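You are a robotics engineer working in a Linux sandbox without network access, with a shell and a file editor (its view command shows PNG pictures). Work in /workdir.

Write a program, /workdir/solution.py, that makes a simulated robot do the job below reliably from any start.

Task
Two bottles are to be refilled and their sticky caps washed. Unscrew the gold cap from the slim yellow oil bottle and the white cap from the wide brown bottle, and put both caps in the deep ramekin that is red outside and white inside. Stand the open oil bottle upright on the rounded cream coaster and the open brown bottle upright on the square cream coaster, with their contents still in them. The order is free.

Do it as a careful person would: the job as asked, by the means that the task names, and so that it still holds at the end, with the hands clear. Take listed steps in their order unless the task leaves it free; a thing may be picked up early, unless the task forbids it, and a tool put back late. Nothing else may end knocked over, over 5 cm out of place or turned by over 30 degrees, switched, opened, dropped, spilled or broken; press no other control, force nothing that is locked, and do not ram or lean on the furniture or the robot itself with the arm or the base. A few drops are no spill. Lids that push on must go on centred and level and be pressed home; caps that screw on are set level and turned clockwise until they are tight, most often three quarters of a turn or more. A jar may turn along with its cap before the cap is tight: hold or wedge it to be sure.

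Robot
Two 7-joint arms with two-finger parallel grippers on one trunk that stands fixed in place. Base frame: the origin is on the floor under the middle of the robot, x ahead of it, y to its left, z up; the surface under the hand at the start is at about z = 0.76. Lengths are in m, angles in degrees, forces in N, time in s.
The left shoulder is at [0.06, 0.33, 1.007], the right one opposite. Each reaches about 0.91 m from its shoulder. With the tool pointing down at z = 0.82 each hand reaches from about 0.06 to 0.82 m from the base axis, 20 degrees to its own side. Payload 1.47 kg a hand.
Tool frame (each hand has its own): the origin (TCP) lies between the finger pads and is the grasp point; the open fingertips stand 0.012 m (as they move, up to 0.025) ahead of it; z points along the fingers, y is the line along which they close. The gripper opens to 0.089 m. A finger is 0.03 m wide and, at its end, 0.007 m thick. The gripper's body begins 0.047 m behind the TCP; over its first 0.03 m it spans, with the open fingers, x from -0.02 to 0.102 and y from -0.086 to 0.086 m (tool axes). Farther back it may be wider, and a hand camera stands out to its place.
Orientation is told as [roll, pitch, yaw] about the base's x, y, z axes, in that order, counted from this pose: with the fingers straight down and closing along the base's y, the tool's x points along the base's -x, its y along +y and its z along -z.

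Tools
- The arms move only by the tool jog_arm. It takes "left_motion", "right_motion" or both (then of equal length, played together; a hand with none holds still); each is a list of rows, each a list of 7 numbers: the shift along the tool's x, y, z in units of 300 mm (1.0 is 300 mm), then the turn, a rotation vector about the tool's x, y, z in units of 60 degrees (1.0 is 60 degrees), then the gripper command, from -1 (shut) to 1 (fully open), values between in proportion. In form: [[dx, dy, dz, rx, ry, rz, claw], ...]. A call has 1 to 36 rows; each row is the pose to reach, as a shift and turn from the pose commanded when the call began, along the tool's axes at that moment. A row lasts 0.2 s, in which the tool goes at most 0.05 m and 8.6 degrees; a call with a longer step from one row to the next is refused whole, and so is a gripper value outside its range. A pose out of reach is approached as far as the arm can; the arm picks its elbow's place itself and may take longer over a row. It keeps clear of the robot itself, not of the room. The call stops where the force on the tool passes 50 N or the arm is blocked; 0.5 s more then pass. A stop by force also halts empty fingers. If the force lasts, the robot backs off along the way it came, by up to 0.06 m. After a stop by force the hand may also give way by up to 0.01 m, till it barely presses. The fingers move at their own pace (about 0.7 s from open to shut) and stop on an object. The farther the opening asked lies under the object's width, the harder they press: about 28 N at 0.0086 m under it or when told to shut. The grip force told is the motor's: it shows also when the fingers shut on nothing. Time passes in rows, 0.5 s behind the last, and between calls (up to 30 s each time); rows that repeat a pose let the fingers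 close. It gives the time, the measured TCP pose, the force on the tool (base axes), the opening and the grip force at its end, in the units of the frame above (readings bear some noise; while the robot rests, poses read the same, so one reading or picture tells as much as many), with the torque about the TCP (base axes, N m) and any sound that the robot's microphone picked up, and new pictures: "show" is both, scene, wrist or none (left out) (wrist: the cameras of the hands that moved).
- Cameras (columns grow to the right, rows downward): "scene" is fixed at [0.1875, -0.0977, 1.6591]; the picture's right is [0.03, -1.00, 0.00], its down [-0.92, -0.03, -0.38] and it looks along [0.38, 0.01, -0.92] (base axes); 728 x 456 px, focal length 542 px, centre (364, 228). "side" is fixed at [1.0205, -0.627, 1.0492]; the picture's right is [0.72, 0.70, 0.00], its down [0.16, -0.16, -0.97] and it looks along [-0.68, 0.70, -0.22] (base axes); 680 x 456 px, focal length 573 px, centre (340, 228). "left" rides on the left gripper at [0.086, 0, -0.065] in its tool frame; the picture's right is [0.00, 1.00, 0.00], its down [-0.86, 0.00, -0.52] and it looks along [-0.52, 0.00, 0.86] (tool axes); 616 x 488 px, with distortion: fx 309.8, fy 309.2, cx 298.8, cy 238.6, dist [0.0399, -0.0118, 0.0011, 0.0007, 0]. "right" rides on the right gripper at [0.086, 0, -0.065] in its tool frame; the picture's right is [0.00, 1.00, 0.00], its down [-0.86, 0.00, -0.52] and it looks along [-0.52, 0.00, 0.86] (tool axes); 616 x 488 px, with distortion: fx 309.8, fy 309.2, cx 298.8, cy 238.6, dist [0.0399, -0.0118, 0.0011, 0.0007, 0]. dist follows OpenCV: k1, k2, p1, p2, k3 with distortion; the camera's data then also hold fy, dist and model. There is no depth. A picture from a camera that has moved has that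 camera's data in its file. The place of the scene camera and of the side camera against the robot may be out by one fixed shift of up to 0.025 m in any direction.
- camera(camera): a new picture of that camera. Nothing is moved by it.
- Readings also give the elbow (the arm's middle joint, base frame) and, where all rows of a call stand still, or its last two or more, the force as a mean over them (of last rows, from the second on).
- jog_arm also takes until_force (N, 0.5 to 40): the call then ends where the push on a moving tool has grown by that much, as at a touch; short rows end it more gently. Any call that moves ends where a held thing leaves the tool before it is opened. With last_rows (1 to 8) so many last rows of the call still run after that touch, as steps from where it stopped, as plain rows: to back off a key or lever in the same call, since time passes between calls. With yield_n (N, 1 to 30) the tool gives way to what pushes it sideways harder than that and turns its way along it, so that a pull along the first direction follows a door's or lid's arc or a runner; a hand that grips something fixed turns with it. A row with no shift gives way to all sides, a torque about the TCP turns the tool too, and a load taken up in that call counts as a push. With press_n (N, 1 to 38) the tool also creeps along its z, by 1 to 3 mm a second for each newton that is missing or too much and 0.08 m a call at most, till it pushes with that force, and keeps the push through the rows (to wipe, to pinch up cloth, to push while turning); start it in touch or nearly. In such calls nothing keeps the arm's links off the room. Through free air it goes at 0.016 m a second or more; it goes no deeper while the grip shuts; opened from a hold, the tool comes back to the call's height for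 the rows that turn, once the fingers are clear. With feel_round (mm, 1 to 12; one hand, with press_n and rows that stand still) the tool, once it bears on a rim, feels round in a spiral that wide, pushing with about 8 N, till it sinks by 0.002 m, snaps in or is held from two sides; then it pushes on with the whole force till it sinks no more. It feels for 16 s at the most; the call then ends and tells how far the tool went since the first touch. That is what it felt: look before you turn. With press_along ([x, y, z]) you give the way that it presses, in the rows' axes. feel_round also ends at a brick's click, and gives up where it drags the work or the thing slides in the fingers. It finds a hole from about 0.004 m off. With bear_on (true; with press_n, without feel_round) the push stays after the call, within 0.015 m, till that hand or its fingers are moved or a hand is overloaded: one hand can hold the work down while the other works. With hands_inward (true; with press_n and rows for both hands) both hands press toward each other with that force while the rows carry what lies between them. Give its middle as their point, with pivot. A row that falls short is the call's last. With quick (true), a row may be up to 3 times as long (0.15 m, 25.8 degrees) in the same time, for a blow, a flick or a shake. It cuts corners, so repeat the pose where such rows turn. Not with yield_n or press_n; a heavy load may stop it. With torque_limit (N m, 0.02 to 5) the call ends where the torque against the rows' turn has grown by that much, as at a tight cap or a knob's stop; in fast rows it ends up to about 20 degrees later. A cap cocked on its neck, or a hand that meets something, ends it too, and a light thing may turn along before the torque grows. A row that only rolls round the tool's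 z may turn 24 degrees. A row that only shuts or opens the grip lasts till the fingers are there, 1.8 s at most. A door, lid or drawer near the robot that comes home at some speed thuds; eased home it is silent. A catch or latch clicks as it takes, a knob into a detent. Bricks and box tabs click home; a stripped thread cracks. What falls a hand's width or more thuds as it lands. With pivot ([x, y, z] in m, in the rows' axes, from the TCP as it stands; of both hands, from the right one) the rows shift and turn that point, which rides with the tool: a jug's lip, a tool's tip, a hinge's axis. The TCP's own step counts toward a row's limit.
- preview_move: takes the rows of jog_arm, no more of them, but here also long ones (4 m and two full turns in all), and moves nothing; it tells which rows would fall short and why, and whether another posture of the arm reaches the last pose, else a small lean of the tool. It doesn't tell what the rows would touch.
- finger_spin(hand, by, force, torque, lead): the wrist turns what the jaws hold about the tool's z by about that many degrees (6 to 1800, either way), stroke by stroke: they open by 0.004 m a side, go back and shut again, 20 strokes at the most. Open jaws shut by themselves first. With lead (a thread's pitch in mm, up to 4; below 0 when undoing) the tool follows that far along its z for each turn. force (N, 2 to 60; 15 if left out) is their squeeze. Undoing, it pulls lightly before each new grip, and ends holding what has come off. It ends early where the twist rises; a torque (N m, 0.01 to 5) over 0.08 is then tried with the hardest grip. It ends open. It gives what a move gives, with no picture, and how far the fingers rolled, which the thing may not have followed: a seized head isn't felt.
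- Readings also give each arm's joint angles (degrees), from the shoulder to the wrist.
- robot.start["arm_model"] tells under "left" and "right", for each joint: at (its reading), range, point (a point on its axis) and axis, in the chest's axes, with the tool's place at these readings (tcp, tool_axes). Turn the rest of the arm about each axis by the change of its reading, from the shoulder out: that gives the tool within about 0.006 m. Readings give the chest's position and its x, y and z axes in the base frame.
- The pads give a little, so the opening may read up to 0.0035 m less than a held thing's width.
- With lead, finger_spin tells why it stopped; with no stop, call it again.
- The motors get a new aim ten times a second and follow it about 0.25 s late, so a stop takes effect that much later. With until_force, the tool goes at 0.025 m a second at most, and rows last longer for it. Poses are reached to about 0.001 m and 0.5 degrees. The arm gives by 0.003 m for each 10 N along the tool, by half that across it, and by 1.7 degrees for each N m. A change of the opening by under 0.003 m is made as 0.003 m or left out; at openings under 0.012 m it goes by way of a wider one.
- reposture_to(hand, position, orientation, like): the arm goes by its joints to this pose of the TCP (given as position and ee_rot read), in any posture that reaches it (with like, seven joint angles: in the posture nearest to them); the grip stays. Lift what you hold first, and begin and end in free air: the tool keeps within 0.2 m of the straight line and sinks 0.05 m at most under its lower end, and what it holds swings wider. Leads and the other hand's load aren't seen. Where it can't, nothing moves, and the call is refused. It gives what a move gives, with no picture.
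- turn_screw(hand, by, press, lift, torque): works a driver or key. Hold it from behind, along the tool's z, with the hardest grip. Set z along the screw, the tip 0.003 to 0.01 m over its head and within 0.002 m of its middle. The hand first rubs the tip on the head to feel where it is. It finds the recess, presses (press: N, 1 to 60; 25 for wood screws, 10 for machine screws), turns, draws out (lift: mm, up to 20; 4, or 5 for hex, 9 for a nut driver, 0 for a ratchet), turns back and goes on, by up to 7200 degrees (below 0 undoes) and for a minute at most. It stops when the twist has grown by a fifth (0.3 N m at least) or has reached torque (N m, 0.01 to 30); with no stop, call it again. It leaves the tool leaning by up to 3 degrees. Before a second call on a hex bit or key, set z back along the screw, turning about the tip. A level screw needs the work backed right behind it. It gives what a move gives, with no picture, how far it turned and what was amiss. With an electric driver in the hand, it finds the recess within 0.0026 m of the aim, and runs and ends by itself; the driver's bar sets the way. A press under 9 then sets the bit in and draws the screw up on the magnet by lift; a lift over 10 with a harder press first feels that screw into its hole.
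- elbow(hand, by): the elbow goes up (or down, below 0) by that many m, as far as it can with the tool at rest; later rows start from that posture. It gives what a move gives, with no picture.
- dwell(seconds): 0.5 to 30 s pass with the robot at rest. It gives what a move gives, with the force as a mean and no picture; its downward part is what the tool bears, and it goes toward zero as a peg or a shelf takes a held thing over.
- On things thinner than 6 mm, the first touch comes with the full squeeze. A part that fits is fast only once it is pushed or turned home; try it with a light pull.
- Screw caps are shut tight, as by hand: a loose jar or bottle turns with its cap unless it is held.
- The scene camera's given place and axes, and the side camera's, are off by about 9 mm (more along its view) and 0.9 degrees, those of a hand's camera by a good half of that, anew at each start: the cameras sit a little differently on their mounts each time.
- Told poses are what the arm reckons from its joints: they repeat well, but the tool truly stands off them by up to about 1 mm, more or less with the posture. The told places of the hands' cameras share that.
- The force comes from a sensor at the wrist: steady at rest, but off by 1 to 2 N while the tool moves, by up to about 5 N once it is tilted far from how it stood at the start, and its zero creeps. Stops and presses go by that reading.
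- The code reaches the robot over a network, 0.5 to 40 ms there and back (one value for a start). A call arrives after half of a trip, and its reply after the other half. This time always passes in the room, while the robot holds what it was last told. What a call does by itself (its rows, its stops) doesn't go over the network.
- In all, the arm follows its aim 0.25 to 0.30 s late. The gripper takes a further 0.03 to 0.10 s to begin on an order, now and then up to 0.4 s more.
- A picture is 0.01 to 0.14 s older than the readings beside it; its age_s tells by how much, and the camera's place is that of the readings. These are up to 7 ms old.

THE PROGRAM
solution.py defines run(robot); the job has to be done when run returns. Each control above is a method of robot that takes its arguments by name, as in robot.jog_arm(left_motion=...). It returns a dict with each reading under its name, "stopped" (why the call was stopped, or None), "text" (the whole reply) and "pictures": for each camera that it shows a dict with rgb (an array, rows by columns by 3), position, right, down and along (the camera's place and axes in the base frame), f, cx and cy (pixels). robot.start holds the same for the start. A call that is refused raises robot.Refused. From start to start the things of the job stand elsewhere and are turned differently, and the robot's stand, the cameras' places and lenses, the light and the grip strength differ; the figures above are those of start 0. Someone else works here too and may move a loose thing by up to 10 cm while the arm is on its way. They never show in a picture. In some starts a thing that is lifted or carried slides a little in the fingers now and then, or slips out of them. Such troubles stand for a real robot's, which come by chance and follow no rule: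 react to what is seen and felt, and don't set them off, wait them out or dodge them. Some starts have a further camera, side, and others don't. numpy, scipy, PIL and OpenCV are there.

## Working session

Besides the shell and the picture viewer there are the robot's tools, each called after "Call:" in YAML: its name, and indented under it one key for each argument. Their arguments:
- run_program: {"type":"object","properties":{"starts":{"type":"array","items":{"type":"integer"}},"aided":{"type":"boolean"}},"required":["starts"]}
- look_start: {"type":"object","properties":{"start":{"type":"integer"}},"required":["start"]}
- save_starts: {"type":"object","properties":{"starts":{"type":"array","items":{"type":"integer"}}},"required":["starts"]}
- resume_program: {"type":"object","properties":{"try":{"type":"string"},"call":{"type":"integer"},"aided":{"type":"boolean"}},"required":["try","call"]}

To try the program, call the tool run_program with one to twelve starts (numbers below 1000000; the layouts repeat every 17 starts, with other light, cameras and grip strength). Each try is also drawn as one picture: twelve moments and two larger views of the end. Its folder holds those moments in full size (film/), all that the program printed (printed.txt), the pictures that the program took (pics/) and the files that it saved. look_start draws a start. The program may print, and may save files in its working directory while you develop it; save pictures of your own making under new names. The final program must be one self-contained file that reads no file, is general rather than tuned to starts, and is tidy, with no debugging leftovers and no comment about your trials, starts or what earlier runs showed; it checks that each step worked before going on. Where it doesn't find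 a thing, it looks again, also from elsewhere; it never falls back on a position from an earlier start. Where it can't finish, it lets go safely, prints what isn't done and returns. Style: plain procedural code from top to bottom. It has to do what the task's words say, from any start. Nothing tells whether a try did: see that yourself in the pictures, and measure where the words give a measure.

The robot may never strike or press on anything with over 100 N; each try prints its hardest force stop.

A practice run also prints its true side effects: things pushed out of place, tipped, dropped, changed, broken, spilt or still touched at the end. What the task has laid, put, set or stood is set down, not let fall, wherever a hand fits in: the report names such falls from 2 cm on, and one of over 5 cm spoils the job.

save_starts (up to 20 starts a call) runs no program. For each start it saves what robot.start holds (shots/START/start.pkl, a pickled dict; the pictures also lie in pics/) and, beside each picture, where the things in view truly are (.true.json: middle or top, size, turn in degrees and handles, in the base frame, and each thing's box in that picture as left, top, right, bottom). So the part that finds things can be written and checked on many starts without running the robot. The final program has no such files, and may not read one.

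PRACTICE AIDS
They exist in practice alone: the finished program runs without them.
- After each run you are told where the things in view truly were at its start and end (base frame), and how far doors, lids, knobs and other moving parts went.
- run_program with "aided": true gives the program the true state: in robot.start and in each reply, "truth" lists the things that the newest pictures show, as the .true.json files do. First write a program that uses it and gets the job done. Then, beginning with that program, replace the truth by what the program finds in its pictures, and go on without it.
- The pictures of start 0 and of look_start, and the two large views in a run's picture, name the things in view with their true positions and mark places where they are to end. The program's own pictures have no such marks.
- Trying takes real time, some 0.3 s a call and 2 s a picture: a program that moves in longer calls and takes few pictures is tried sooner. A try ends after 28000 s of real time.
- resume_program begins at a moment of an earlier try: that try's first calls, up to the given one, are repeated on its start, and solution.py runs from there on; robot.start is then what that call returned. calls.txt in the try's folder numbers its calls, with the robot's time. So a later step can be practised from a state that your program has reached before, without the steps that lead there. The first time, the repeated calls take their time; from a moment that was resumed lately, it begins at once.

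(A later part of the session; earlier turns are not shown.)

Call:
run_program:
  starts: [106,107,108,109,110,111,112,113,114,115,116]
  aided: false

```text
start 106: the program ran to its end; ended at 409 s after 218 calls; force stops 0; side effects: none; picture: runs/022_start106/film.png
truly, at the start (base frame, m): oil bottle middle [0.609, 0.128, 0.816], turned 25.0 degrees; lid middle [0.609, 0.128, 0.868], turned 25.0 degrees; ramekin middle [0.618, -0.007, 0.783], turned -74.0 degrees; vitamin bottle middle [0.722, 0.109, 0.823], turned -96.0 degrees; lid middle [0.722, 0.109, 0.88], turned -96.0 degrees; round clay coaster middle [0.74, -0.135, 0.764], turned -86.0 degrees; square clay coaster middle [0.574, -0.304, 0.764], turned -6.0 degrees; clear plastic film middle [0.438, 0.101, 0.773], its own corners [[0.354, 0.171, 0.76], [0.341, 0.051, 0.76], [0.522, 0.031, 0.76], [0.536, 0.148, 0.76]], 99% lying open; used paper towel middle [0.394, 0.297, 0.765], its own corners [[0.346, 0.327, 0.763], [0.392, 0.24, 0.765], [0.442, 0.266, 0.763], [0.397, 0.354, 0.764]], 100% lying open; clear parts tray middle [0.436, 0.095, 0.769], turned -90.0 degrees; used paper towel middle [0.385, 0.321, 0.77], its own corners [[0.34, 0.383, 0.769], [0.402, 0.245, 0.768], [0.429, 0.259, 0.771], [0.367, 0.397, 0.771]], 90% lying open; instruction leaflet middle [0.427, 0.089, 0.76], its own corners [[0.338, 0.147, 0.76], [0.358, 0.009, 0.76], [0.516, 0.032, 0.76], [0.496, 0.17, 0.76]], 100% lying open; wheel speed dial middle [0.462, 0.381, 0.799], turned to 0.0 degrees (shut 0.0, open 180.0); clay mould tube middle [0.571, 0.295, 0.784], turned -90.0 degrees; wheel head middle [0.458, 0.446, 0.841], turned -90.0 degrees; cardboard box middle [0.476, 0.386, 0.801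], turned -71.0 degrees
truly, at the end (base frame, m): oil bottle middle [0.74, -0.136, 0.824], turned 0.0 degrees; lid middle [0.616, -0.007, 0.795], turned -2.0 degrees; ramekin middle [0.618, -0.007, 0.783], turned -74.0 degrees; vitamin bottle middle [0.573, -0.303, 0.831], turned -127.0 degrees; lid middle [0.616, -0.007, 0.777], turned -100.0 degrees; round clay coaster middle [0.74, -0.135, 0.764], turned -86.0 degrees; square clay coaster middle [0.574, -0.304, 0.764], turned -6.0 degrees; wheel head middle [0.458, 0.446, 0.841], turned -90.0 degrees; splash pan middle [0.458, 0.446, 0.827], turned -79.0 degrees; wheel speed dial middle [0.462, 0.381, 0.799], turned to 0.0 degrees (shut 0.0, open 180.0); mini pottery wheel middle [0.458, 0.446, 0.796], turned -79.0 degrees; vitamin tablet middle [0.559, -0.291, 0.774], turned -120.0 degrees; smeared foil scrap middle [0.341, 0.429, 0.764], its own corners [[0.319, 0.457, 0.763], [0.325, 0.397, 0.763], [0.363, 0.401, 0.763], [0.357, 0.461, 0.763]], 100% lying open; clay comb middle [0.39, 0.444, 0.764], turned -90.0 degrees; cardboard box middle [0.476, 0.386, 0.801], turned -71.0 degrees; vase shaping guide middle [0.416, 0.367, 0.767], turned -90.0 degrees
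truly, parts that move: wheel speed dial turns from 0 (shut) to 180 (open) degrees: 0 at the start, 0 to 0 on the way, 0 at the end; tea light carton lid turns from 0 (shut) to 170 (open) degrees: -0 at the start, -0 to -0 on the way, -0 at the end

start 107: the program ran to its end; ended at 426 s after 230 calls; force stops 0; side effects: none; picture: runs/022_start107/film.png
truly, at the start (base frame, m): oil bottle middle [0.582, 0.002, 0.816], turned 165.0 degrees; lid middle [0.582, 0.002, 0.868], turned 165.0 degrees; ramekin middle [0.615, -0.225, 0.783], turned 55.0 degrees; vitamin bottle middle [0.671, 0.022, 0.823], turned 166.0 degrees; lid middle [0.671, 0.022, 0.88], turned 166.0 degrees; round clay coaster middle [0.455, -0.193, 0.764], turned 128.0 degrees; square clay coaster middle [0.756, -0.277, 0.764], turned -135.0 degrees; wheel head middle [0.458, 0.346, 0.841], turned -90.0 degrees; wheel speed dial middle [0.462, 0.281, 0.799], turned to 0.0 degrees (shut 0.0, open 180.0); splash pan middle [0.458, 0.346, 0.827], turned -79.0 degrees; cardboard box middle [0.476, 0.286, 0.801], turned -71.0 degrees; used paper towel middle [0.384, 0.221, 0.77], its own corners [[0.34, 0.283, 0.769], [0.402, 0.145, 0.768], [0.429, 0.159, 0.771], [0.367, 0.297, 0.771]], 90% lying open; used paper towel middle [0.394, 0.197, 0.765], its own corners [[0.346, 0.227, 0.763], [0.392, 0.14, 0.765], [0.442, 0.166, 0.763], [0.397, 0.254, 0.764]], 100% lying open; vase shaping guide middle [0.416, 0.267, 0.767], turned -90.0 degrees; bowl shaping guide middle [0.431, 0.281, 0.767], turned -90.0 degrees; clay mould tube middle [0.571, 0.195, 0.784], turned -90.0 degrees
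truly, at the end (base frame, m): oil bottle middle [0.456, -0.193, 0.824], turned 152.0 degrees; lid middle [0.615, -0.226, 0.795], turned -159.0 degrees; ramekin middle [0.615, -0.225, 0.783], turned 55.0 degrees; vitamin bottle middle [0.756, -0.276, 0.831], turned 140.0 degrees; lid middle [0.616, -0.227, 0.777], turned -175.0 degrees; round clay coaster middle [0.455, -0.193, 0.764], turned 128.0 degrees; square clay coaster middle [0.756, -0.277, 0.764], turned -135.0 degrees; wheel head middle [0.458, 0.346, 0.841], turned -90.0 degrees; splash pan middle [0.458, 0.346, 0.827], turned -79.0 degrees; mini pottery wheel middle [0.458, 0.346, 0.796], turned -79.0 degrees; smeared foil scrap middle [0.341, 0.329, 0.764], its own corners [[0.319, 0.357, 0.763], [0.325, 0.297, 0.763], [0.363, 0.301, 0.763], [0.357, 0.361, 0.763]], 100% lying open; clay comb middle [0.39, 0.344, 0.764], turned -90.0 degrees; pottery wheel cord middle [0.458, 0.51, 0.786]; wheel speed dial middle [0.462, 0.281, 0.799], turned to 0.0 degrees (shut 0.0, open 180.0); cardboard box middle [0.476, 0.286, 0.801], turned -71.0 degrees; bowl shaping guide middle [0.431, 0.281, 0.767], turned -90.0 degrees
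truly, parts that move: wheel speed dial turns from 0 (shut) to 180 (open) degrees: 0 at the start, 0 to 0 on the way, 0 at the end; tea light carton lid turns from 0 (shut) to 170 (open) degrees: -0 at the start, -0 to -0 on the way, -0 at the end

start 108: the program ran to its end; ended at 422 s after 231 calls; force stops 0; side effects: none; picture: runs/022_start108/film.png
truly, at the start (base frame, m): oil bottle middle [0.51, 0.058, 0.816], turned 5.0 degrees; lid middle [0.51, 0.058, 0.868], turned 5.0 degrees; ramekin middle [0.579, -0.103, 0.783], turned -4.0 degrees; vitamin bottle middle [0.672, 0.009, 0.823], turned -96.0 degrees; lid middle [0.672, 0.009, 0.88], turned -96.0 degrees; round clay coaster middle [0.337, -0.202, 0.764], turned -43.0 degrees; square clay coaster middle [0.747, -0.287, 0.764], turned -159.0 degrees; clear plastic film middle [0.388, 0.001, 0.773], its own corners [[0.304, 0.071, 0.76], [0.291, -0.049, 0.76], [0.472, -0.069, 0.76], [0.486, 0.048, 0.76]], 99% lying open; used paper towel middle [0.344, 0.197, 0.765], its own corners [[0.296, 0.227, 0.763], [0.342, 0.14, 0.765], [0.392, 0.166, 0.763], [0.347, 0.254, 0.764]], 100% lying open; wheel speed dial middle [0.412, 0.281, 0.799], turned to 0.0 degrees (shut 0.0, open 180.0); used paper towel middle [0.334, 0.221, 0.77], its own corners [[0.29, 0.283, 0.769], [0.352, 0.145, 0.768], [0.379, 0.159, 0.771], [0.317, 0.297, 0.771]], 90% lying open; clear parts tray middle [0.386, -0.005, 0.769], turned -90.0 degrees; wheel head middle [0.408, 0.346, 0.841], turned -90.0 degrees; instruction leaflet middle [0.377, -0.011, 0.76], its own corners [[0.288, 0.047, 0.76], [0.308, -0.091, 0.76], [0.466, -0.068, 0.76], [0.446, 0.07, 0.76]], 100% lying open; clay mould tube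 middle [0.521, 0.195, 0.784], turned -90.0 degrees; cardboard box middle [0.426, 0.286, 0.801], turned -71.0 degrees
truly, at the end (base frame, m): oil bottle middle [0.338, -0.202, 0.824], turned -7.0 degrees; lid middle [0.579, -0.103, 0.795], turned -35.0 degrees; ramekin middle [0.579, -0.103, 0.783], turned -4.0 degrees; vitamin bottle middle [0.749, -0.287, 0.831], turned -122.0 degrees; lid middle [0.581, -0.102, 0.777], turned 175.0 degrees; round clay coaster middle [0.337, -0.202, 0.764], turned -43.0 degrees; square clay coaster middle [0.747, -0.287, 0.764], turned -159.0 degrees; wheel head middle [0.408, 0.346, 0.841], turned -90.0 degrees; splash pan middle [0.408, 0.346, 0.827], turned -79.0 degrees; mini pottery wheel middle [0.408, 0.346, 0.796], turned -79.0 degrees; pottery wheel cord middle [0.408, 0.51, 0.786]; clay lump middle [0.571, 0.373, 0.86]; wheel speed dial middle [0.412, 0.281, 0.799], turned to 0.0 degrees (shut 0.0, open 180.0); clay comb middle [0.34, 0.344, 0.764], turned -90.0 degrees; splash hood middle [0.633, 0.453, 0.905], turned -71.0 degrees; smeared foil scrap middle [0.291, 0.329, 0.764], its own corners [[0.269, 0.357, 0.763], [0.275, 0.297, 0.763], [0.313, 0.301, 0.763], [0.307, 0.361, 0.763]], 100% lying open
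truly, parts that move: wheel speed dial turns from 0 (shut) to 180 (open) degrees: 0 at the start, 0 to 0 on the way, 0 at the end; tea light carton lid turns from 0 (shut) to 170 (open) degrees: -0 at the start, -0 to -0 on the way, -0 at the end

start 109: the program ran to its end; ended at 412 s after 216 calls; force stops 0; side effects: none; picture: runs/022_start109/film.png
truly, at the start (base frame, m): oil bottle middle [0.663, 0.096, 0.816], turned -174.0 degrees; lid middle [0.663, 0.096, 0.868], turned -174.0 degrees; ramekin middle [0.779, -0.107, 0.783], turned 43.0 degrees; vitamin bottle middle [0.636, 0.003, 0.823], turned -57.0 degrees; lid middle [0.636, 0.003, 0.88], turned -57.0 degrees; round clay coaster middle [0.457, -0.352, 0.764], turned -174.0 degrees; square clay coaster middle [0.737, -0.298, 0.764], turned 180.0 degrees; used paper towel middle [0.444, 0.247, 0.765], its own corners [[0.396, 0.277, 0.763], [0.442, 0.19, 0.765], [0.492, 0.216, 0.763], [0.447, 0.304, 0.764]], 100% lying open; used paper towel middle [0.434, 0.271, 0.77], its own corners [[0.39, 0.333, 0.769], [0.452, 0.195, 0.768], [0.479, 0.209, 0.771], [0.417, 0.347, 0.771]], 90% lying open; wheel speed dial middle [0.512, 0.331, 0.799], turned to 0.0 degrees (shut 0.0, open 180.0); wheel head middle [0.508, 0.396, 0.841], turned -90.0 degrees; vase shaping guide middle [0.466, 0.317, 0.767], turned -90.0 degrees; cardboard box middle [0.526, 0.336, 0.801], turned -71.0 degrees; splash pan middle [0.508, 0.396, 0.827], turned -79.0 degrees; bowl shaping guide middle [0.481, 0.331, 0.767], turned -90.0 degrees; clear plastic film middle [0.488, 0.051, 0.773], its own corners [[0.404, 0.121, 0.76], [0.391, 0.001, 0.76], [0.572, -0.019, 0.76], [0.586, 0.098, 0.76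]], 99% lying open
truly, at the end (base frame, m): oil bottle middle [0.458, -0.351, 0.824], turned 147.0 degrees; lid middle [0.775, -0.106, 0.795], turned 171.0 degrees; ramekin middle [0.776, -0.108, 0.783], turned 43.0 degrees; vitamin bottle middle [0.737, -0.299, 0.831], turned -85.0 degrees; lid middle [0.779, -0.106, 0.777], turned -75.0 degrees; round clay coaster middle [0.457, -0.352, 0.764], turned -174.0 degrees; square clay coaster middle [0.737, -0.298, 0.764], turned 180.0 degrees; wheel head middle [0.508, 0.396, 0.841], turned -90.0 degrees; splash pan middle [0.508, 0.396, 0.827], turned -79.0 degrees; smeared foil scrap middle [0.391, 0.379, 0.764], its own corners [[0.369, 0.407, 0.763], [0.375, 0.347, 0.763], [0.413, 0.351, 0.763], [0.407, 0.411, 0.763]], 100% lying open; mini pottery wheel middle [0.508, 0.396, 0.796], turned -79.0 degrees; clay comb middle [0.44, 0.394, 0.764], turned -90.0 degrees; wheel speed dial middle [0.512, 0.331, 0.799], turned to 0.0 degrees (shut 0.0, open 180.0); bowl shaping guide middle [0.481, 0.331, 0.767], turned -90.0 degrees; vase shaping guide middle [0.466, 0.317, 0.767], turned -90.0 degrees; orange paint pot middle [0.539, 0.685, 0.917], turned -90.0 degrees
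truly, parts that move: wheel speed dial turns from 0 (shut) to 180 (open) degrees: 0 at the start, 0 to 0 on the way, 0 at the end; tea light carton lid turns from 0 (shut) to 170 (open) degrees: -0 at the start, -0 to -0 on the way, -0 at the end

start 110: the program ran to its end; ended at 428 s after 231 calls; force stops 0; side effects: none; picture: runs/022_start110/film.png
truly, at the start (base frame, m): oil bottle middle [0.544, 0.096, 0.816], turned -1.0 degrees; lid middle [0.544, 0.096, 0.868], turned -1.0 degrees; ramekin middle [0.444, -0.118, 0.783], turned -116.0 degrees; vitamin bottle middle [0.672, 0.059, 0.823], turned -96.0 degrees; lid middle [0.672, 0.059, 0.88], turned -96.0 degrees; round clay coaster middle [0.319, -0.272, 0.764], turned 76.0 degrees; square clay coaster middle [0.769, -0.3, 0.764], turned 41.0 degrees; clear plastic film middle [0.388, 0.051, 0.773], its own corners [[0.304, 0.121, 0.76], [0.291, 0.001, 0.76], [0.472, -0.019, 0.76], [0.486, 0.098, 0.76]], 99% lying open; clear parts tray middle [0.386, 0.045, 0.769], turned -90.0 degrees; instruction leaflet middle [0.377, 0.039, 0.76], its own corners [[0.288, 0.097, 0.76], [0.308, -0.041, 0.76], [0.466, -0.018, 0.76], [0.446, 0.12, 0.76]], 100% lying open; used paper towel middle [0.344, 0.247, 0.765], its own corners [[0.296, 0.278, 0.763], [0.341, 0.19, 0.765], [0.392, 0.216, 0.763], [0.347, 0.304, 0.764]], 100% lying open; used paper towel middle [0.334, 0.271, 0.77], its own corners [[0.289, 0.333, 0.769], [0.352, 0.195, 0.768], [0.379, 0.209, 0.771], [0.316, 0.347, 0.771]], 90% lying open; wheel speed dial middle [0.412, 0.331, 0.799], turned to 0.0 degrees (shut 0.0, open 180.0); clay mould tube middle [0.521, 0.245, 0.784], turned -90.0 degrees; wheel head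 middle [0.408, 0.396, 0.841], turned -90.0 degrees; cardboard box middle [0.426, 0.336, 0.801], turned -71.0 degrees
truly, at the end (base frame, m): oil bottle middle [0.32, -0.272, 0.824], turned -31.0 degrees; lid middle [0.444, -0.118, 0.795], turned -4.0 degrees; ramekin middle [0.444, -0.118, 0.783], turned -116.0 degrees; vitamin bottle middle [0.77, -0.299, 0.831], turned -126.0 degrees; lid middle [0.446, -0.116, 0.777], turned -104.0 degrees; round clay coaster middle [0.319, -0.272, 0.764], turned 76.0 degrees; square clay coaster middle [0.769, -0.3, 0.764], turned 41.0 degrees; wheel head middle [0.408, 0.396, 0.841], turned -90.0 degrees; splash pan middle [0.408, 0.396, 0.827], turned -79.0 degrees; power station handle middle [0.492, 0.67, 0.964], turned to 80.0 degrees (shut 0.0, open 90.0); mini pottery wheel middle [0.408, 0.396, 0.796], turned -79.0 degrees; wheel speed dial middle [0.412, 0.331, 0.799], turned to 0.0 degrees (shut 0.0, open 180.0); clay lump middle [0.571, 0.424, 0.86]; cardboard box middle [0.426, 0.336, 0.801], turned -71.0 degrees; clay comb middle [0.34, 0.394, 0.764], turned -90.0 degrees; smeared foil scrap middle [0.291, 0.379, 0.764], its own corners [[0.269, 0.407, 0.763], [0.275, 0.347, 0.763], [0.313, 0.351, 0.763], [0.307, 0.411, 0.763]], 100% lying open
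truly, parts that move: wheel speed dial turns from 0 (shut) to 180 (open) degrees: 0 at the start, 0 to 0 on the way, 0 at the end; power station handle turns from 0 (shut) to 90 (open) degrees: 80 at the start, 80 to 80 on the way, 80 at the end; tea light carton lid turns from 0 (shut) to 170 (open) degrees: -0 at the start, -0 to -0 on the way, -0 at the end

start 111: the program ran to its end; ended at 413 s after 217 calls; force stops 0; side effects: none; picture: runs/022_start111/film.png
truly, at the start (base frame, m): oil bottle middle [0.593, 0.088, 0.816], turned 78.0 degrees; lid middle [0.593, 0.088, 0.868], turned 78.0 degrees; ramekin middle [0.662, -0.053, 0.783], turned 76.0 degrees; vitamin bottle middle [0.722, 0.059, 0.823], turned -96.0 degrees; lid middle [0.722, 0.059, 0.88], turned -96.0 degrees; round clay coaster middle [0.496, -0.085, 0.764], turned 110.0 degrees; square clay coaster middle [0.696, -0.244, 0.764], turned -130.0 degrees; clear plastic film middle [0.438, 0.051, 0.773], its own corners [[0.354, 0.121, 0.76], [0.341, 0.001, 0.76], [0.522, -0.019, 0.76], [0.536, 0.098, 0.76]], 99% lying open; clear parts tray middle [0.436, 0.045, 0.769], turned -90.0 degrees; instruction leaflet middle [0.427, 0.039, 0.76], its own corners [[0.338, 0.097, 0.76], [0.358, -0.041, 0.76], [0.516, -0.018, 0.76], [0.496, 0.12, 0.76]], 100% lying open; used paper towel middle [0.394, 0.247, 0.765], its own corners [[0.346, 0.277, 0.763], [0.392, 0.19, 0.765], [0.442, 0.216, 0.763], [0.397, 0.304, 0.764]], 100% lying open; used paper towel middle [0.384, 0.271, 0.77], its own corners [[0.34, 0.333, 0.769], [0.402, 0.195, 0.768], [0.429, 0.209, 0.771], [0.367, 0.347, 0.771]], 90% lying open; wheel head middle [0.458, 0.396, 0.841], turned -90.0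 degrees; wheel speed dial middle [0.462, 0.331, 0.799], turned to 0.0 degrees (shut 0.0, open 180.0); vase shaping guide middle [0.416, 0.317, 0.767], turned -90.0 degrees; cardboard box middle [0.476, 0.336, 0.801], turned -71.0 degrees
truly, at the end (base frame, m): oil bottle middle [0.498, -0.083, 0.824], turned 69.0 degrees; lid middle [0.661, -0.054, 0.795], turned 94.0 degrees; ramekin middle [0.662, -0.054, 0.783], turned 76.0 degrees; vitamin bottle middle [0.695, -0.245, 0.831], turned -118.0 degrees; lid middle [0.663, -0.053, 0.777], turned -148.0 degrees; round clay coaster middle [0.496, -0.085, 0.764], turned 110.0 degrees; square clay coaster middle [0.695, -0.245, 0.764], turned -130.0 degrees; wheel head middle [0.458, 0.396, 0.841], turned -90.0 degrees; splash pan middle [0.458, 0.396, 0.827], turned -79.0 degrees; mini pottery wheel middle [0.458, 0.396, 0.796], turned -79.0 degrees; wheel speed dial middle [0.462, 0.331, 0.799], turned to 0.0 degrees (shut 0.0, open 180.0); smeared foil scrap middle [0.341, 0.379, 0.764], its own corners [[0.319, 0.407, 0.763], [0.325, 0.347, 0.763], [0.363, 0.351, 0.763], [0.357, 0.411, 0.763]], 100% lying open; clay comb middle [0.39, 0.394, 0.764], turned -90.0 degrees; power station handle middle [0.543, 0.67, 0.964], turned to 80.0 degrees (shut 0.0, open 90.0); cardboard box middle [0.476, 0.336, 0.801], turned -71.0 degrees; small paintbrush middle [0.513, 0.671, 0.91], turned 3.0 degrees
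truly, parts that move: wheel speed dial turns from 0 (shut) to 180 (open) degrees: 0 at the start, 0 to 0 on the way, 0 at the end; power station handle turns from 0 (shut) to 90 (open) degrees: 80 at the start, 80 to 80 on the way, 80 at the end; tea light carton lid turns from 0 (shut) to 170 (open) degrees: -0 at the start, -0 to -0 on the way, -0 at the end

start 112: the program ran to its end; ended at 390 s after 216 calls; force stops 0; side effects: none; picture: runs/022_start112/film.png
truly, at the start (base frame, m): oil bottle middle [0.569, 0.055, 0.816], turned -157.0 degrees; lid middle [0.569, 0.055, 0.868], turned -157.0 degrees; ramekin middle [0.607, -0.164, 0.783], turned 96.0 degrees; vitamin bottle middle [0.722, 0.059, 0.823], turned -96.0 degrees; lid middle [0.722, 0.059, 0.88], turned -96.0 degrees; round clay coaster middle [0.425, -0.211, 0.764], turned 50.0 degrees; square clay coaster middle [0.529, -0.355, 0.764], turned -157.0 degrees; clear plastic film middle [0.438, 0.051, 0.773], its own corners [[0.354, 0.121, 0.76], [0.341, 0.001, 0.76], [0.522, -0.019, 0.76], [0.536, 0.098, 0.76]], 99% lying open; clear parts tray middle [0.436, 0.045, 0.769], turned -90.0 degrees; instruction leaflet middle [0.427, 0.039, 0.76], its own corners [[0.338, 0.097, 0.76], [0.358, -0.041, 0.76], [0.516, -0.018, 0.76], [0.496, 0.12, 0.76]], 100% lying open; used paper towel middle [0.394, 0.247, 0.765], its own corners [[0.346, 0.277, 0.763], [0.392, 0.19, 0.765], [0.442, 0.216, 0.763], [0.397, 0.304, 0.764]], 100% lying open; clay mould tube middle [0.571, 0.245, 0.784], turned -90.0 degrees; used paper towel middle [0.384, 0.271, 0.77], its own corners [[0.34, 0.333, 0.769], [0.402, 0.195, 0.768], [0.429, 0.209, 0.771], [0.367, 0.347, 0.771]],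 90% lying open; wheel speed dial middle [0.462, 0.331, 0.799], turned to 0.0 degrees (shut 0.0, open 180.0); cardboard box middle [0.476, 0.336, 0.801], turned -71.0 degrees; wheel head middle [0.458, 0.396, 0.841], turned -90.0 degrees
truly, at the end (base frame, m): oil bottle middle [0.427, -0.21, 0.824], turned -175.0 degrees; lid middle [0.607, -0.165, 0.795], turned 88.0 degrees; ramekin middle [0.607, -0.165, 0.783], turned 96.0 degrees; vitamin bottle middle [0.53, -0.354, 0.831], turned -129.0 degrees; lid middle [0.607, -0.166, 0.777], turned -112.0 degrees; round clay coaster middle [0.425, -0.211, 0.764], turned 50.0 degrees; square clay coaster middle [0.529, -0.355, 0.764], turned -157.0 degrees; wheel head middle [0.458, 0.396, 0.841], turned -90.0 degrees; splash pan middle [0.458, 0.396, 0.827], turned -79.0 degrees; mini pottery wheel middle [0.458, 0.396, 0.796], turned -79.0 degrees; wheel speed dial middle [0.462, 0.331, 0.799], turned to 0.0 degrees (shut 0.0, open 180.0); smeared foil scrap middle [0.341, 0.379, 0.764], its own corners [[0.319, 0.407, 0.763], [0.325, 0.347, 0.763], [0.363, 0.351, 0.763], [0.357, 0.411, 0.763]], 100% lying open; clay comb middle [0.39, 0.394, 0.764], turned -90.0 degrees; power station handle middle [0.543, 0.67, 0.964], turned to 80.0 degrees (shut 0.0, open 90.0); orange paint pot middle [0.489, 0.685, 0.917], turned -90.0 degrees; cardboard box middle [0.476, 0.336, 0.801], turned -71.0 degrees
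truly, parts that move: wheel speed dial turns from 0 (shut) to 180 (open) degrees: 0 at the start, 0 to 0 on the way, 0 at the end; power station handle turns from 0 (shut) to 90 (open) degrees: 80 at the start, 80 to 80 on the way, 80 at the end

start 113: the program ran to its end; ended at 414 s after 217 calls; force stops 0; side effects: none; picture: runs/022_start113/film.png
truly, at the start (base frame, m): oil bottle middle [0.622, -0.003, 0.816], turned 68.0 degrees; lid middle [0.622, -0.003, 0.868], turned 68.0 degrees; ramekin middle [0.686, -0.099, 0.783], turned -173.0 degrees; vitamin bottle middle [0.715, 0.026, 0.823], turned -170.0 degrees; lid middle [0.715, 0.026, 0.88], turned -170.0 degrees; round clay coaster middle [0.416, -0.185, 0.764], turned -115.0 degrees; square clay coaster middle [0.555, -0.383, 0.764], turned -130.0 degrees; used paper towel middle [0.434, 0.221, 0.77], its own corners [[0.389, 0.283, 0.769], [0.452, 0.145, 0.768], [0.479, 0.159, 0.771], [0.416, 0.297, 0.771]], 90% lying open; used paper towel middle [0.444, 0.197, 0.765], its own corners [[0.396, 0.228, 0.763], [0.441, 0.14, 0.765], [0.492, 0.166, 0.763], [0.447, 0.254, 0.764]], 100% lying open; wheel head middle [0.508, 0.346, 0.841], turned -90.0 degrees; wheel speed dial middle [0.512, 0.281, 0.799], turned to 0.0 degrees (shut 0.0, open 180.0); vase shaping guide middle [0.466, 0.267, 0.767], turned -90.0 degrees; splash pan middle [0.508, 0.346, 0.827], turned -79.0 degrees; bowl shaping guide middle [0.481, 0.282, 0.767], turned -90.0 degrees; cardboard box middle [0.526, 0.286, 0.801], turned -71.0 degrees; smeared foil scrap middle [0.391, 0.329, 0.764], its own corners [[0.369, 0.357, 0.763], [0.375, 0.297, 0.763], [0.413, 0.301, 0.763], [0.407, 0.361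, 0.763]], 100% lying open
truly, at the end (base frame, m): oil bottle middle [0.417, -0.185, 0.824], turned 62.0 degrees; lid middle [0.686, -0.097, 0.795], turned 85.0 degrees; ramekin middle [0.685, -0.098, 0.783], turned -173.0 degrees; vitamin bottle middle [0.557, -0.384, 0.831], turned 156.0 degrees; lid middle [0.684, -0.098, 0.777], turned 176.0 degrees; round clay coaster middle [0.416, -0.185, 0.764], turned -115.0 degrees; square clay coaster middle [0.555, -0.383, 0.764], turned -130.0 degrees; wheel head middle [0.508, 0.346, 0.841], turned -90.0 degrees; splash pan middle [0.508, 0.346, 0.827], turned -79.0 degrees; orange paint pot middle [0.539, 0.635, 0.917], turned -90.0 degrees; power station handle middle [0.592, 0.62, 0.964], turned to 80.0 degrees (shut 0.0, open 90.0); small paintbrush middle [0.563, 0.621, 0.91], turned 3.0 degrees; smeared foil scrap middle [0.391, 0.329, 0.764], its own corners [[0.369, 0.357, 0.763], [0.375, 0.297, 0.763], [0.413, 0.301, 0.763], [0.407, 0.361, 0.763]], 100% lying open; mini pottery wheel middle [0.508, 0.346, 0.796], turned -79.0 degrees; clay comb middle [0.44, 0.344, 0.764], turned -90.0 degrees; vitamin tablet middle [0.548, -0.4, 0.774], turned 161.0 degrees
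truly, parts that move: wheel speed dial turns from 0 (shut) to 180 (open) degrees: 0 at the start, 0 to 0 on the way, 0 at the end; power station handle turns from 0 (shut) to 90 (open) degrees: 80 at the start, 80 to 80 on the way, 80 at the end

start 114: the program ran to its end; ended at 410 s after 219 calls; force stops 0; side effects: none; picture: runs/022_start114/film.png
truly, at the start (base frame, m): oil bottle middle [0.594, 0.078, 0.816], turned -83.0 degrees; lid middle [0.594, 0.078, 0.868], turned -83.0 degrees; ramekin middle [0.526, -0.125, 0.783], turned 3.0 degrees; vitamin bottle middle [0.686, 0.081, 0.823], turned 85.0 degrees; lid middle [0.686, 0.081, 0.88], turned 85.0 degrees; round clay coaster middle [0.607, -0.297, 0.764], turned 82.0 degrees; square clay coaster middle [0.789, -0.247, 0.764], turned 7.0 degrees; clear plastic film middle [0.438, 0.051, 0.773], its own corners [[0.354, 0.121, 0.76], [0.341, 0.001, 0.76], [0.522, -0.019, 0.76], [0.536, 0.098, 0.76]], 99% lying open; clear parts tray middle [0.436, 0.045, 0.769], turned -90.0 degrees; instruction leaflet middle [0.427, 0.039, 0.76], its own corners [[0.338, 0.097, 0.76], [0.358, -0.041, 0.76], [0.516, -0.018, 0.76], [0.496, 0.12, 0.76]], 100% lying open; used paper towel middle [0.394, 0.247, 0.765], its own corners [[0.346, 0.278, 0.763], [0.391, 0.19, 0.765], [0.442, 0.216, 0.763], [0.397, 0.304, 0.764]], 100% lying open; used paper towel middle [0.384, 0.271, 0.77], its own corners [[0.339, 0.333, 0.769], [0.402, 0.195, 0.768], [0.429, 0.209, 0.771], [0.366, 0.347, 0.771]], 90% lying open; wheel speed dial middle [0.462, 0.331, 0.799], turned to 0.0 degrees (shut 0.0, open 180.0); wheel head middle [0.458, 0.396, 0.841], turned -90.0 degrees; cardboard box middle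 [0.476, 0.336, 0.801], turned -71.0 degrees; vase shaping guide middle [0.416, 0.317, 0.767], turned -90.0 degrees
truly, at the end (base frame, m): oil bottle middle [0.605, -0.299, 0.824], turned -118.0 degrees; lid middle [0.524, -0.124, 0.795], turned -150.0 degrees; ramekin middle [0.525, -0.124, 0.783], turned 3.0 degrees; vitamin bottle middle [0.836, -0.299, 0.831], turned 53.0 degrees; lid middle [0.523, -0.124, 0.777], turned 71.0 degrees; round clay coaster middle [0.607, -0.297, 0.764], turned 82.0 degrees; square clay coaster middle [0.837, -0.297, 0.764], turned 5.0 degrees; wheel head middle [0.458, 0.396, 0.841], turned -90.0 degrees; splash pan middle [0.458, 0.396, 0.827], turned -79.0 degrees; mini pottery wheel middle [0.458, 0.396, 0.796], turned -79.0 degrees; wheel speed dial middle [0.462, 0.331, 0.799], turned to 0.0 degrees (shut 0.0, open 180.0); smeared foil scrap middle [0.341, 0.379, 0.764], its own corners [[0.319, 0.407, 0.763], [0.325, 0.347, 0.763], [0.363, 0.351, 0.763], [0.357, 0.411, 0.763]], 100% lying open; clay comb middle [0.39, 0.394, 0.764], turned -90.0 degrees; power station handle middle [0.542, 0.67, 0.964], turned to 80.0 degrees (shut 0.0, open 90.0); orange paint pot lid middle [0.489, 0.686, 0.927], turned to -0.0 degrees (shut 0.0, open 150.0); orange paint pot middle [0.489, 0.685, 0.917], turned -90.0 degrees
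truly, parts that move: wheel speed dial turns from 0 (shut) to 180 (open) degrees: 0 at the start, 0 to 0 on the way, 0 at the end; power station handle turns from 0 (shut) to 90 (open) degrees: 80 at the start, 80 to 80 on the way, 80 at the end; orange paint pot lid turns from 0 (shut) to 150 (open) degrees: -0 at the start, -0 to -0 on the way, -0 at the end; tea light carton lid turns from 0 (shut) to 170 (open) degrees: -0 at the start, -0 to -0 on the way, -0 at the end

start 115: the program ran to its end; ended at 379 s after 204 calls; force stops 0; side effects: none; picture: runs/022_start115/film.png
truly, at the start (base frame, m): oil bottle middle [0.587, 0.117, 0.816], turned 74.0 degrees; lid middle [0.587, 0.117, 0.868], turned 74.0 degrees; ramekin middle [0.525, -0.022, 0.783], turned 171.0 degrees; vitamin bottle middle [0.733, -0.065, 0.823], turned -170.0 degrees; lid middle [0.733, -0.065, 0.88], turned -170.0 degrees; round clay coaster middle [0.484, -0.295, 0.764], turned -87.0 degrees; square clay coaster middle [0.627, -0.17, 0.764], turned 28.0 degrees; clear plastic film middle [0.438, 0.101, 0.773], its own corners [[0.354, 0.171, 0.76], [0.341, 0.051, 0.76], [0.522, 0.031, 0.76], [0.536, 0.148, 0.76]], 99% lying open; clear parts tray middle [0.436, 0.095, 0.769], turned -90.0 degrees; instruction leaflet middle [0.427, 0.089, 0.76], its own corners [[0.338, 0.147, 0.76], [0.358, 0.009, 0.76], [0.516, 0.032, 0.76], [0.496, 0.17, 0.76]], 100% lying open; used paper towel middle [0.394, 0.297, 0.765], its own corners [[0.346, 0.327, 0.763], [0.392, 0.24, 0.765], [0.442, 0.266, 0.763], [0.397, 0.354, 0.764]], 100% lying open; used paper towel middle [0.385, 0.321, 0.77], its own corners [[0.34, 0.383, 0.769], [0.402, 0.245, 0.768],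 [0.429, 0.259, 0.771], [0.367, 0.397, 0.771]], 90% lying open; wheel speed dial middle [0.462, 0.381, 0.799], turned to 0.0 degrees (shut 0.0, open 180.0); clay mould tube middle [0.571, 0.295, 0.784], turned -90.0 degrees; vase shaping guide middle [0.416, 0.367, 0.767], turned -90.0 degrees; cardboard box middle [0.476, 0.386, 0.801], turned -71.0 degrees
truly, at the end (base frame, m): oil bottle middle [0.48, -0.295, 0.824], turned 39.0 degrees; lid middle [0.524, -0.022, 0.795], turned 73.0 degrees; ramekin middle [0.525, -0.022, 0.783], turned 171.0 degrees; vitamin bottle middle [0.627, -0.169, 0.831], turned -177.0 degrees; lid middle [0.528, -0.022, 0.777], turned 129.0 degrees; round clay coaster middle [0.484, -0.295, 0.764], turned -86.0 degrees; square clay coaster middle [0.627, -0.17, 0.764], turned 28.0 degrees; wheel head middle [0.458, 0.446, 0.841], turned -90.0 degrees; splash pan middle [0.458, 0.446, 0.827], turned -79.0 degrees; wheel speed dial middle [0.462, 0.381, 0.799], turned to 0.0 degrees (shut 0.0, open 180.0); mini pottery wheel middle [0.458, 0.446, 0.796], turned -79.0 degrees; smeared foil scrap middle [0.341, 0.429, 0.764], its own corners [[0.319, 0.457, 0.763], [0.325, 0.397, 0.763], [0.363, 0.401, 0.763], [0.357, 0.461, 0.763]], 100% lying open; clay comb middle [0.39, 0.444, 0.764], turned -90.0 degrees; cardboard box middle [0.476, 0.386, 0.801], turned -71.0 degrees; vase shaping guide middle [0.416, 0.367, 0.767], turned -90.0 degrees; used paper towel middle [0.385, 0.321, 0.77], its own corners [[0.34, 0.383, 0.769], [0.402, 0.245, 0.768], [0.429, 0.259, 0.771], [0.367, 0.397, 0.771]], 90% lying open
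truly, parts that move: wheel speed dial turns from 0 (shut) to 180 (open) degrees: 0 at the start, 0 to 0 on the way, 0 at the end; tea light carton lid turns from 0 (shut) to 170 (open) degrees: -0 at the start, -0 to -0 on the way, -0 at the end

start 116: the program ran to its end; ended at 381 s after 203 calls; force stops 0; side effects: none; picture: runs/022_start116/film.png
truly, at the start (base frame, m): oil bottle middle [0.519, 0.203, 0.816], turned -91.0 degrees; lid middle [0.519, 0.203, 0.868], turned -91.0 degrees; ramekin middle [0.528, 0.114, 0.783], turned 95.0 degrees; vitamin bottle middle [0.671, -0.038, 0.823], turned -110.0 degrees; lid middle [0.671, -0.038, 0.88], turned -110.0 degrees; round clay coaster middle [0.313, -0.158, 0.764], turned 158.0 degrees; square clay coaster middle [0.671, -0.169, 0.764], turned -143.0 degrees; clear plastic film middle [0.338, 0.151, 0.773], its own corners [[0.254, 0.221, 0.76], [0.241, 0.101, 0.76], [0.422, 0.081, 0.76], [0.436, 0.198, 0.76]], 99% lying open; clear parts tray middle [0.336, 0.145, 0.769], turned -90.0 degrees; instruction leaflet middle [0.327, 0.139, 0.76], its own corners [[0.238, 0.197, 0.76], [0.258, 0.059, 0.76], [0.416, 0.082, 0.76], [0.396, 0.22, 0.76]], 100% lying open; clay mould tube middle [0.471, 0.345, 0.784], turned -90.0 degrees; torn foil strip middle [0.544, 0.412, 0.832], turned -90.0 degrees; clay press cap middle [0.546, 0.433, 0.848], turned -71.0 degrees; clay press middle [0.488, 0.371, 0.788], turned -71.0 degrees; used paper towel middle [0.294, 0.347, 0.765], its own corners [[0.246, 0.377, 0.763], [0.292, 0.29, 0.765], [0.342, 0.316, 0.763], [0.297, 0.404, 0.764]], 100% lying open; wheel speed dial middle [0.362, 0.431, 0.799], turned to 0.0 degrees (shut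 0.0, open 180.0)
truly, at the end (base frame, m): oil bottle middle [0.314, -0.158, 0.824], turned -105.0 degrees; lid middle [0.528, 0.113, 0.795], turned -63.0 degrees; ramekin middle [0.529, 0.114, 0.783], turned 96.0 degrees; vitamin bottle middle [0.672, -0.169, 0.831], turned -121.0 degrees; lid middle [0.53, 0.113, 0.777], turned 98.0 degrees; round clay coaster middle [0.313, -0.158, 0.764], turned 158.0 degrees; square clay coaster middle [0.671, -0.169, 0.764], turned -143.0 degrees; wheel head middle [0.358, 0.496, 0.841], turned -90.0 degrees; splash pan middle [0.358, 0.496, 0.827], turned -79.0 degrees; wheel speed dial middle [0.362, 0.431, 0.799], turned to 0.0 degrees (shut 0.0, open 180.0); cardboard box middle [0.376, 0.436, 0.801], turned -71.0 degrees; mini pottery wheel middle [0.358, 0.496, 0.796], turned -79.0 degrees; clay lump middle [0.521, 0.523, 0.86]; clay press cap middle [0.546, 0.433, 0.848], turned -71.0 degrees; vase shaping guide middle [0.316, 0.417, 0.767], turned -90.0 degrees; bowl shaping guide middle [0.331, 0.431, 0.767], turned -90.0 degrees
truly, parts that move: wheel speed dial turns from 0 (shut) to 180 (open) degrees: 0 at the start, 0 to 0 on the way, 0 at the end; tea light carton lid turns from 0 (shut) to 170 (open) degrees: -0 at the start, -0 to -0 on the way, -0 at the end
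```

```bash
cd /workdir && for d in runs/022_*; do echo "== $d: printed [$(cat $d/printed.txt 2>/dev/null)]"; done; cmp solution.py runs/022_start114/solution.py && echo same; cat runs/022_start114/calls.txt | head -45 | tr '\n' ';'; echo; ls runs/022_start114/pics | head -80 | tr '\n' ' '; python3 - <<'EOF'
import glob,cv2,numpy as np
ims=[]
for d in sorted(glob.glob('/workdir/runs/02[12]_*')):
    f=sorted(glob.glob(d+'/film/*'))[-1]
    im=cv2.imread(f); h,w=im.shape[:2]
    if not ims: print(im.shape)
    im=im[int(h*.15):h, int(w*.12):int(w*.72)]
    im=cv2.resize(im,(400,354),interpolation=cv2.INTER_AREA)
    cv2.putText(im,d[-3:],(5,25),0,0.8,(0,255,255),2); ims.append(im)
while len(ims)%5: ims.append(ims[0]*0)
cv2.imwrite('/workdir/view/ends.png',np.vstack([np.hstack(ims[i:i+5]) for i in range(0,len(ims),5)]))
EOF
```

```text
== runs/022_start106: printed []
== runs/022_start107: printed []
== runs/022_start108: printed []
== runs/022_start109: printed []
== runs/022_start110: printed []
== runs/022_start111: printed []
== runs/022_start112: printed []
== runs/022_start113: printed []
== runs/022_start114: printed []
== runs/022_start115: printed []
== runs/022_start116: printed []
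same
1 1.9 s reposture_to;2 4.3 s jog_arm;3 9.0 s reposture_to;4 9.0 s camera;5 11.4 s jog_arm;6 11.4 s camera;7 13.2 s jog_arm;8 13.2 s camera;9 14.8 s jog_arm;10 14.9 s camera;11 16.9 s jog_arm;12 16.9 s camera;13 20.5 s jog_arm;14 20.5 s camera;15 23.1 s jog_arm;16 23.1 s camera;17 54.5 s jog_arm;18 56.5 s reposture_to;19 59.4 s jog_arm;20 59.5 s camera;21 61.5 s jog_arm;22 61.5 s camera;23 65.4 s jog_arm;24 67.0 s jog_arm;25 68.4 s jog_arm;26 69.6 s jog_arm;27 73.2 s jog_arm;28 77.4 s jog_arm;29 78.8 s jog_arm;30 80.2 s jog_arm;31 81.5 s jog_arm;32 81.5 s camera;33 84.8 s jog_arm;34 90.4 s reposture_to;35 92.0 s jog_arm;36 92.0 s camera;37 100.8 s jog_arm;38 102.4 s jog_arm;39 104.0 s jog_arm;40 104.0 s camera;41 106.9 s jog_arm;42 107.9 s dwell;43 109.3 s jog_arm;44 112.2 s jog_arm;45 113.2 s jog_arm;
000_left.json 000_left.png 000_right.json 000_right.png 000_scene.json 000_scene.png 000_side.json 000_side.png 005_right.json 005_right.png 007_right.json 007_right.png 009_right.json 009_right.png 012_right.json 012_right.png 014_right.json 014_right.png 017_right.json 017_right.png 019_right.json 019_right.png 024_right.json 024_right.png 027_right.json 027_right.png 040_right.json 040_right.png 046_right.json 046_right.png 051_right.json 051_right.png 095_right.json 095_right.png 098_right.json 098_right.png 109_right.json 109_right.png 113_right.json 113_right.png 115_right.json 115_right.png 118_right.json 118_right.png 121_right.json 121_right.png 128_right.json 128_right.png 132_right.json 132_right.png 138_right.json 138_right.png 143_right.json 143_right.png 145_right.json 145_right.png 152_right.json 152_right.png 156_right.json 156_right.png 162_right.json 162_right.png 166_right.json 166_right.png 171_right.json 171_right.png 210_right.json 210_right.png 213_right.json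 213_right.png 223_right.json 223_right.png 227_right.json 227_right.png 230_right.json 230_right.png 232_right.json 232_right.png 234_right.json 234_right.png (400, 640, 3)
```

View /workdir/runs/022_start114/film.png

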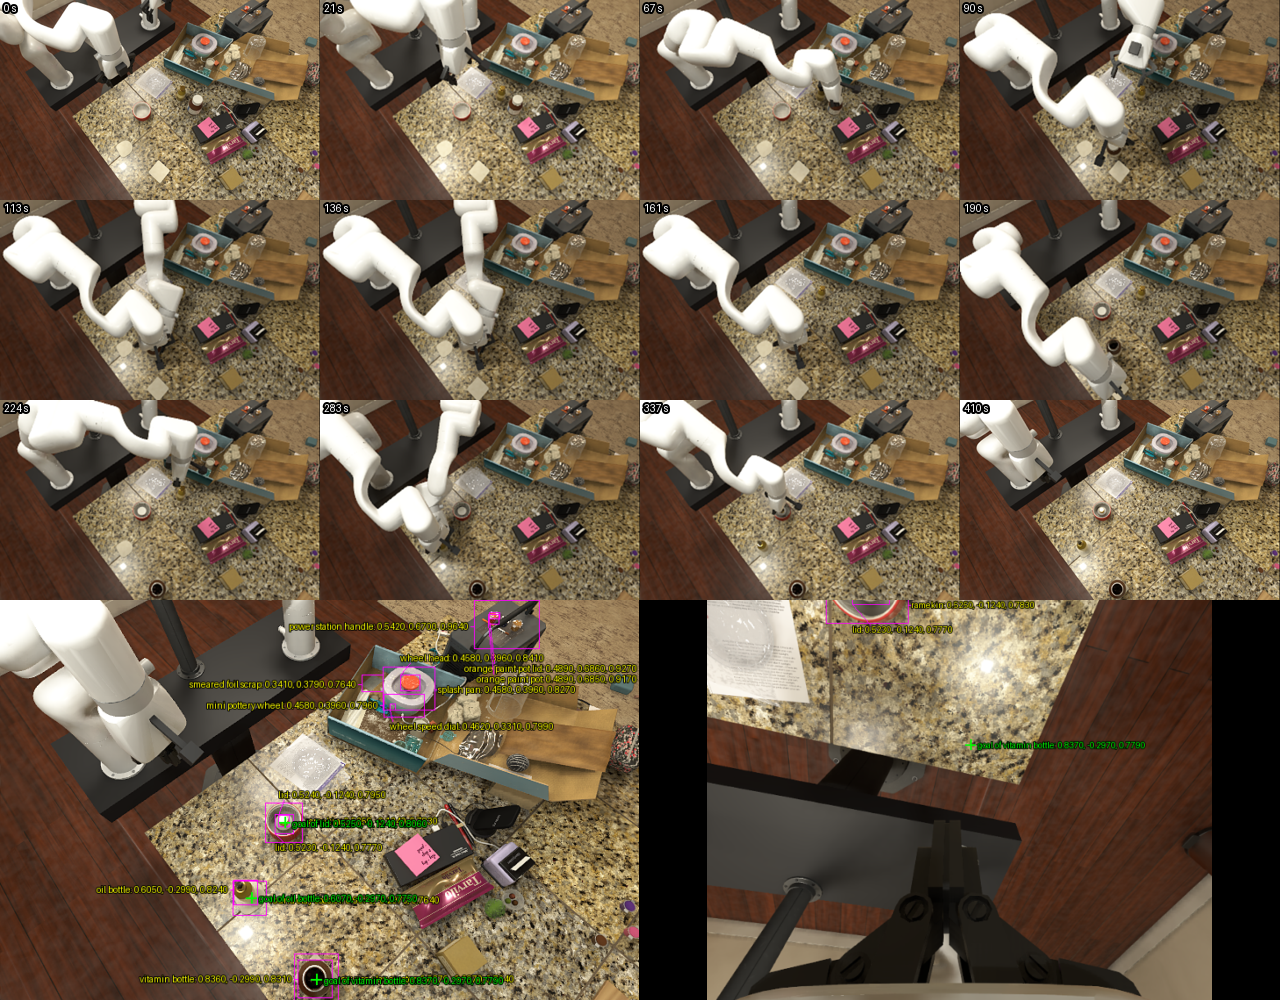

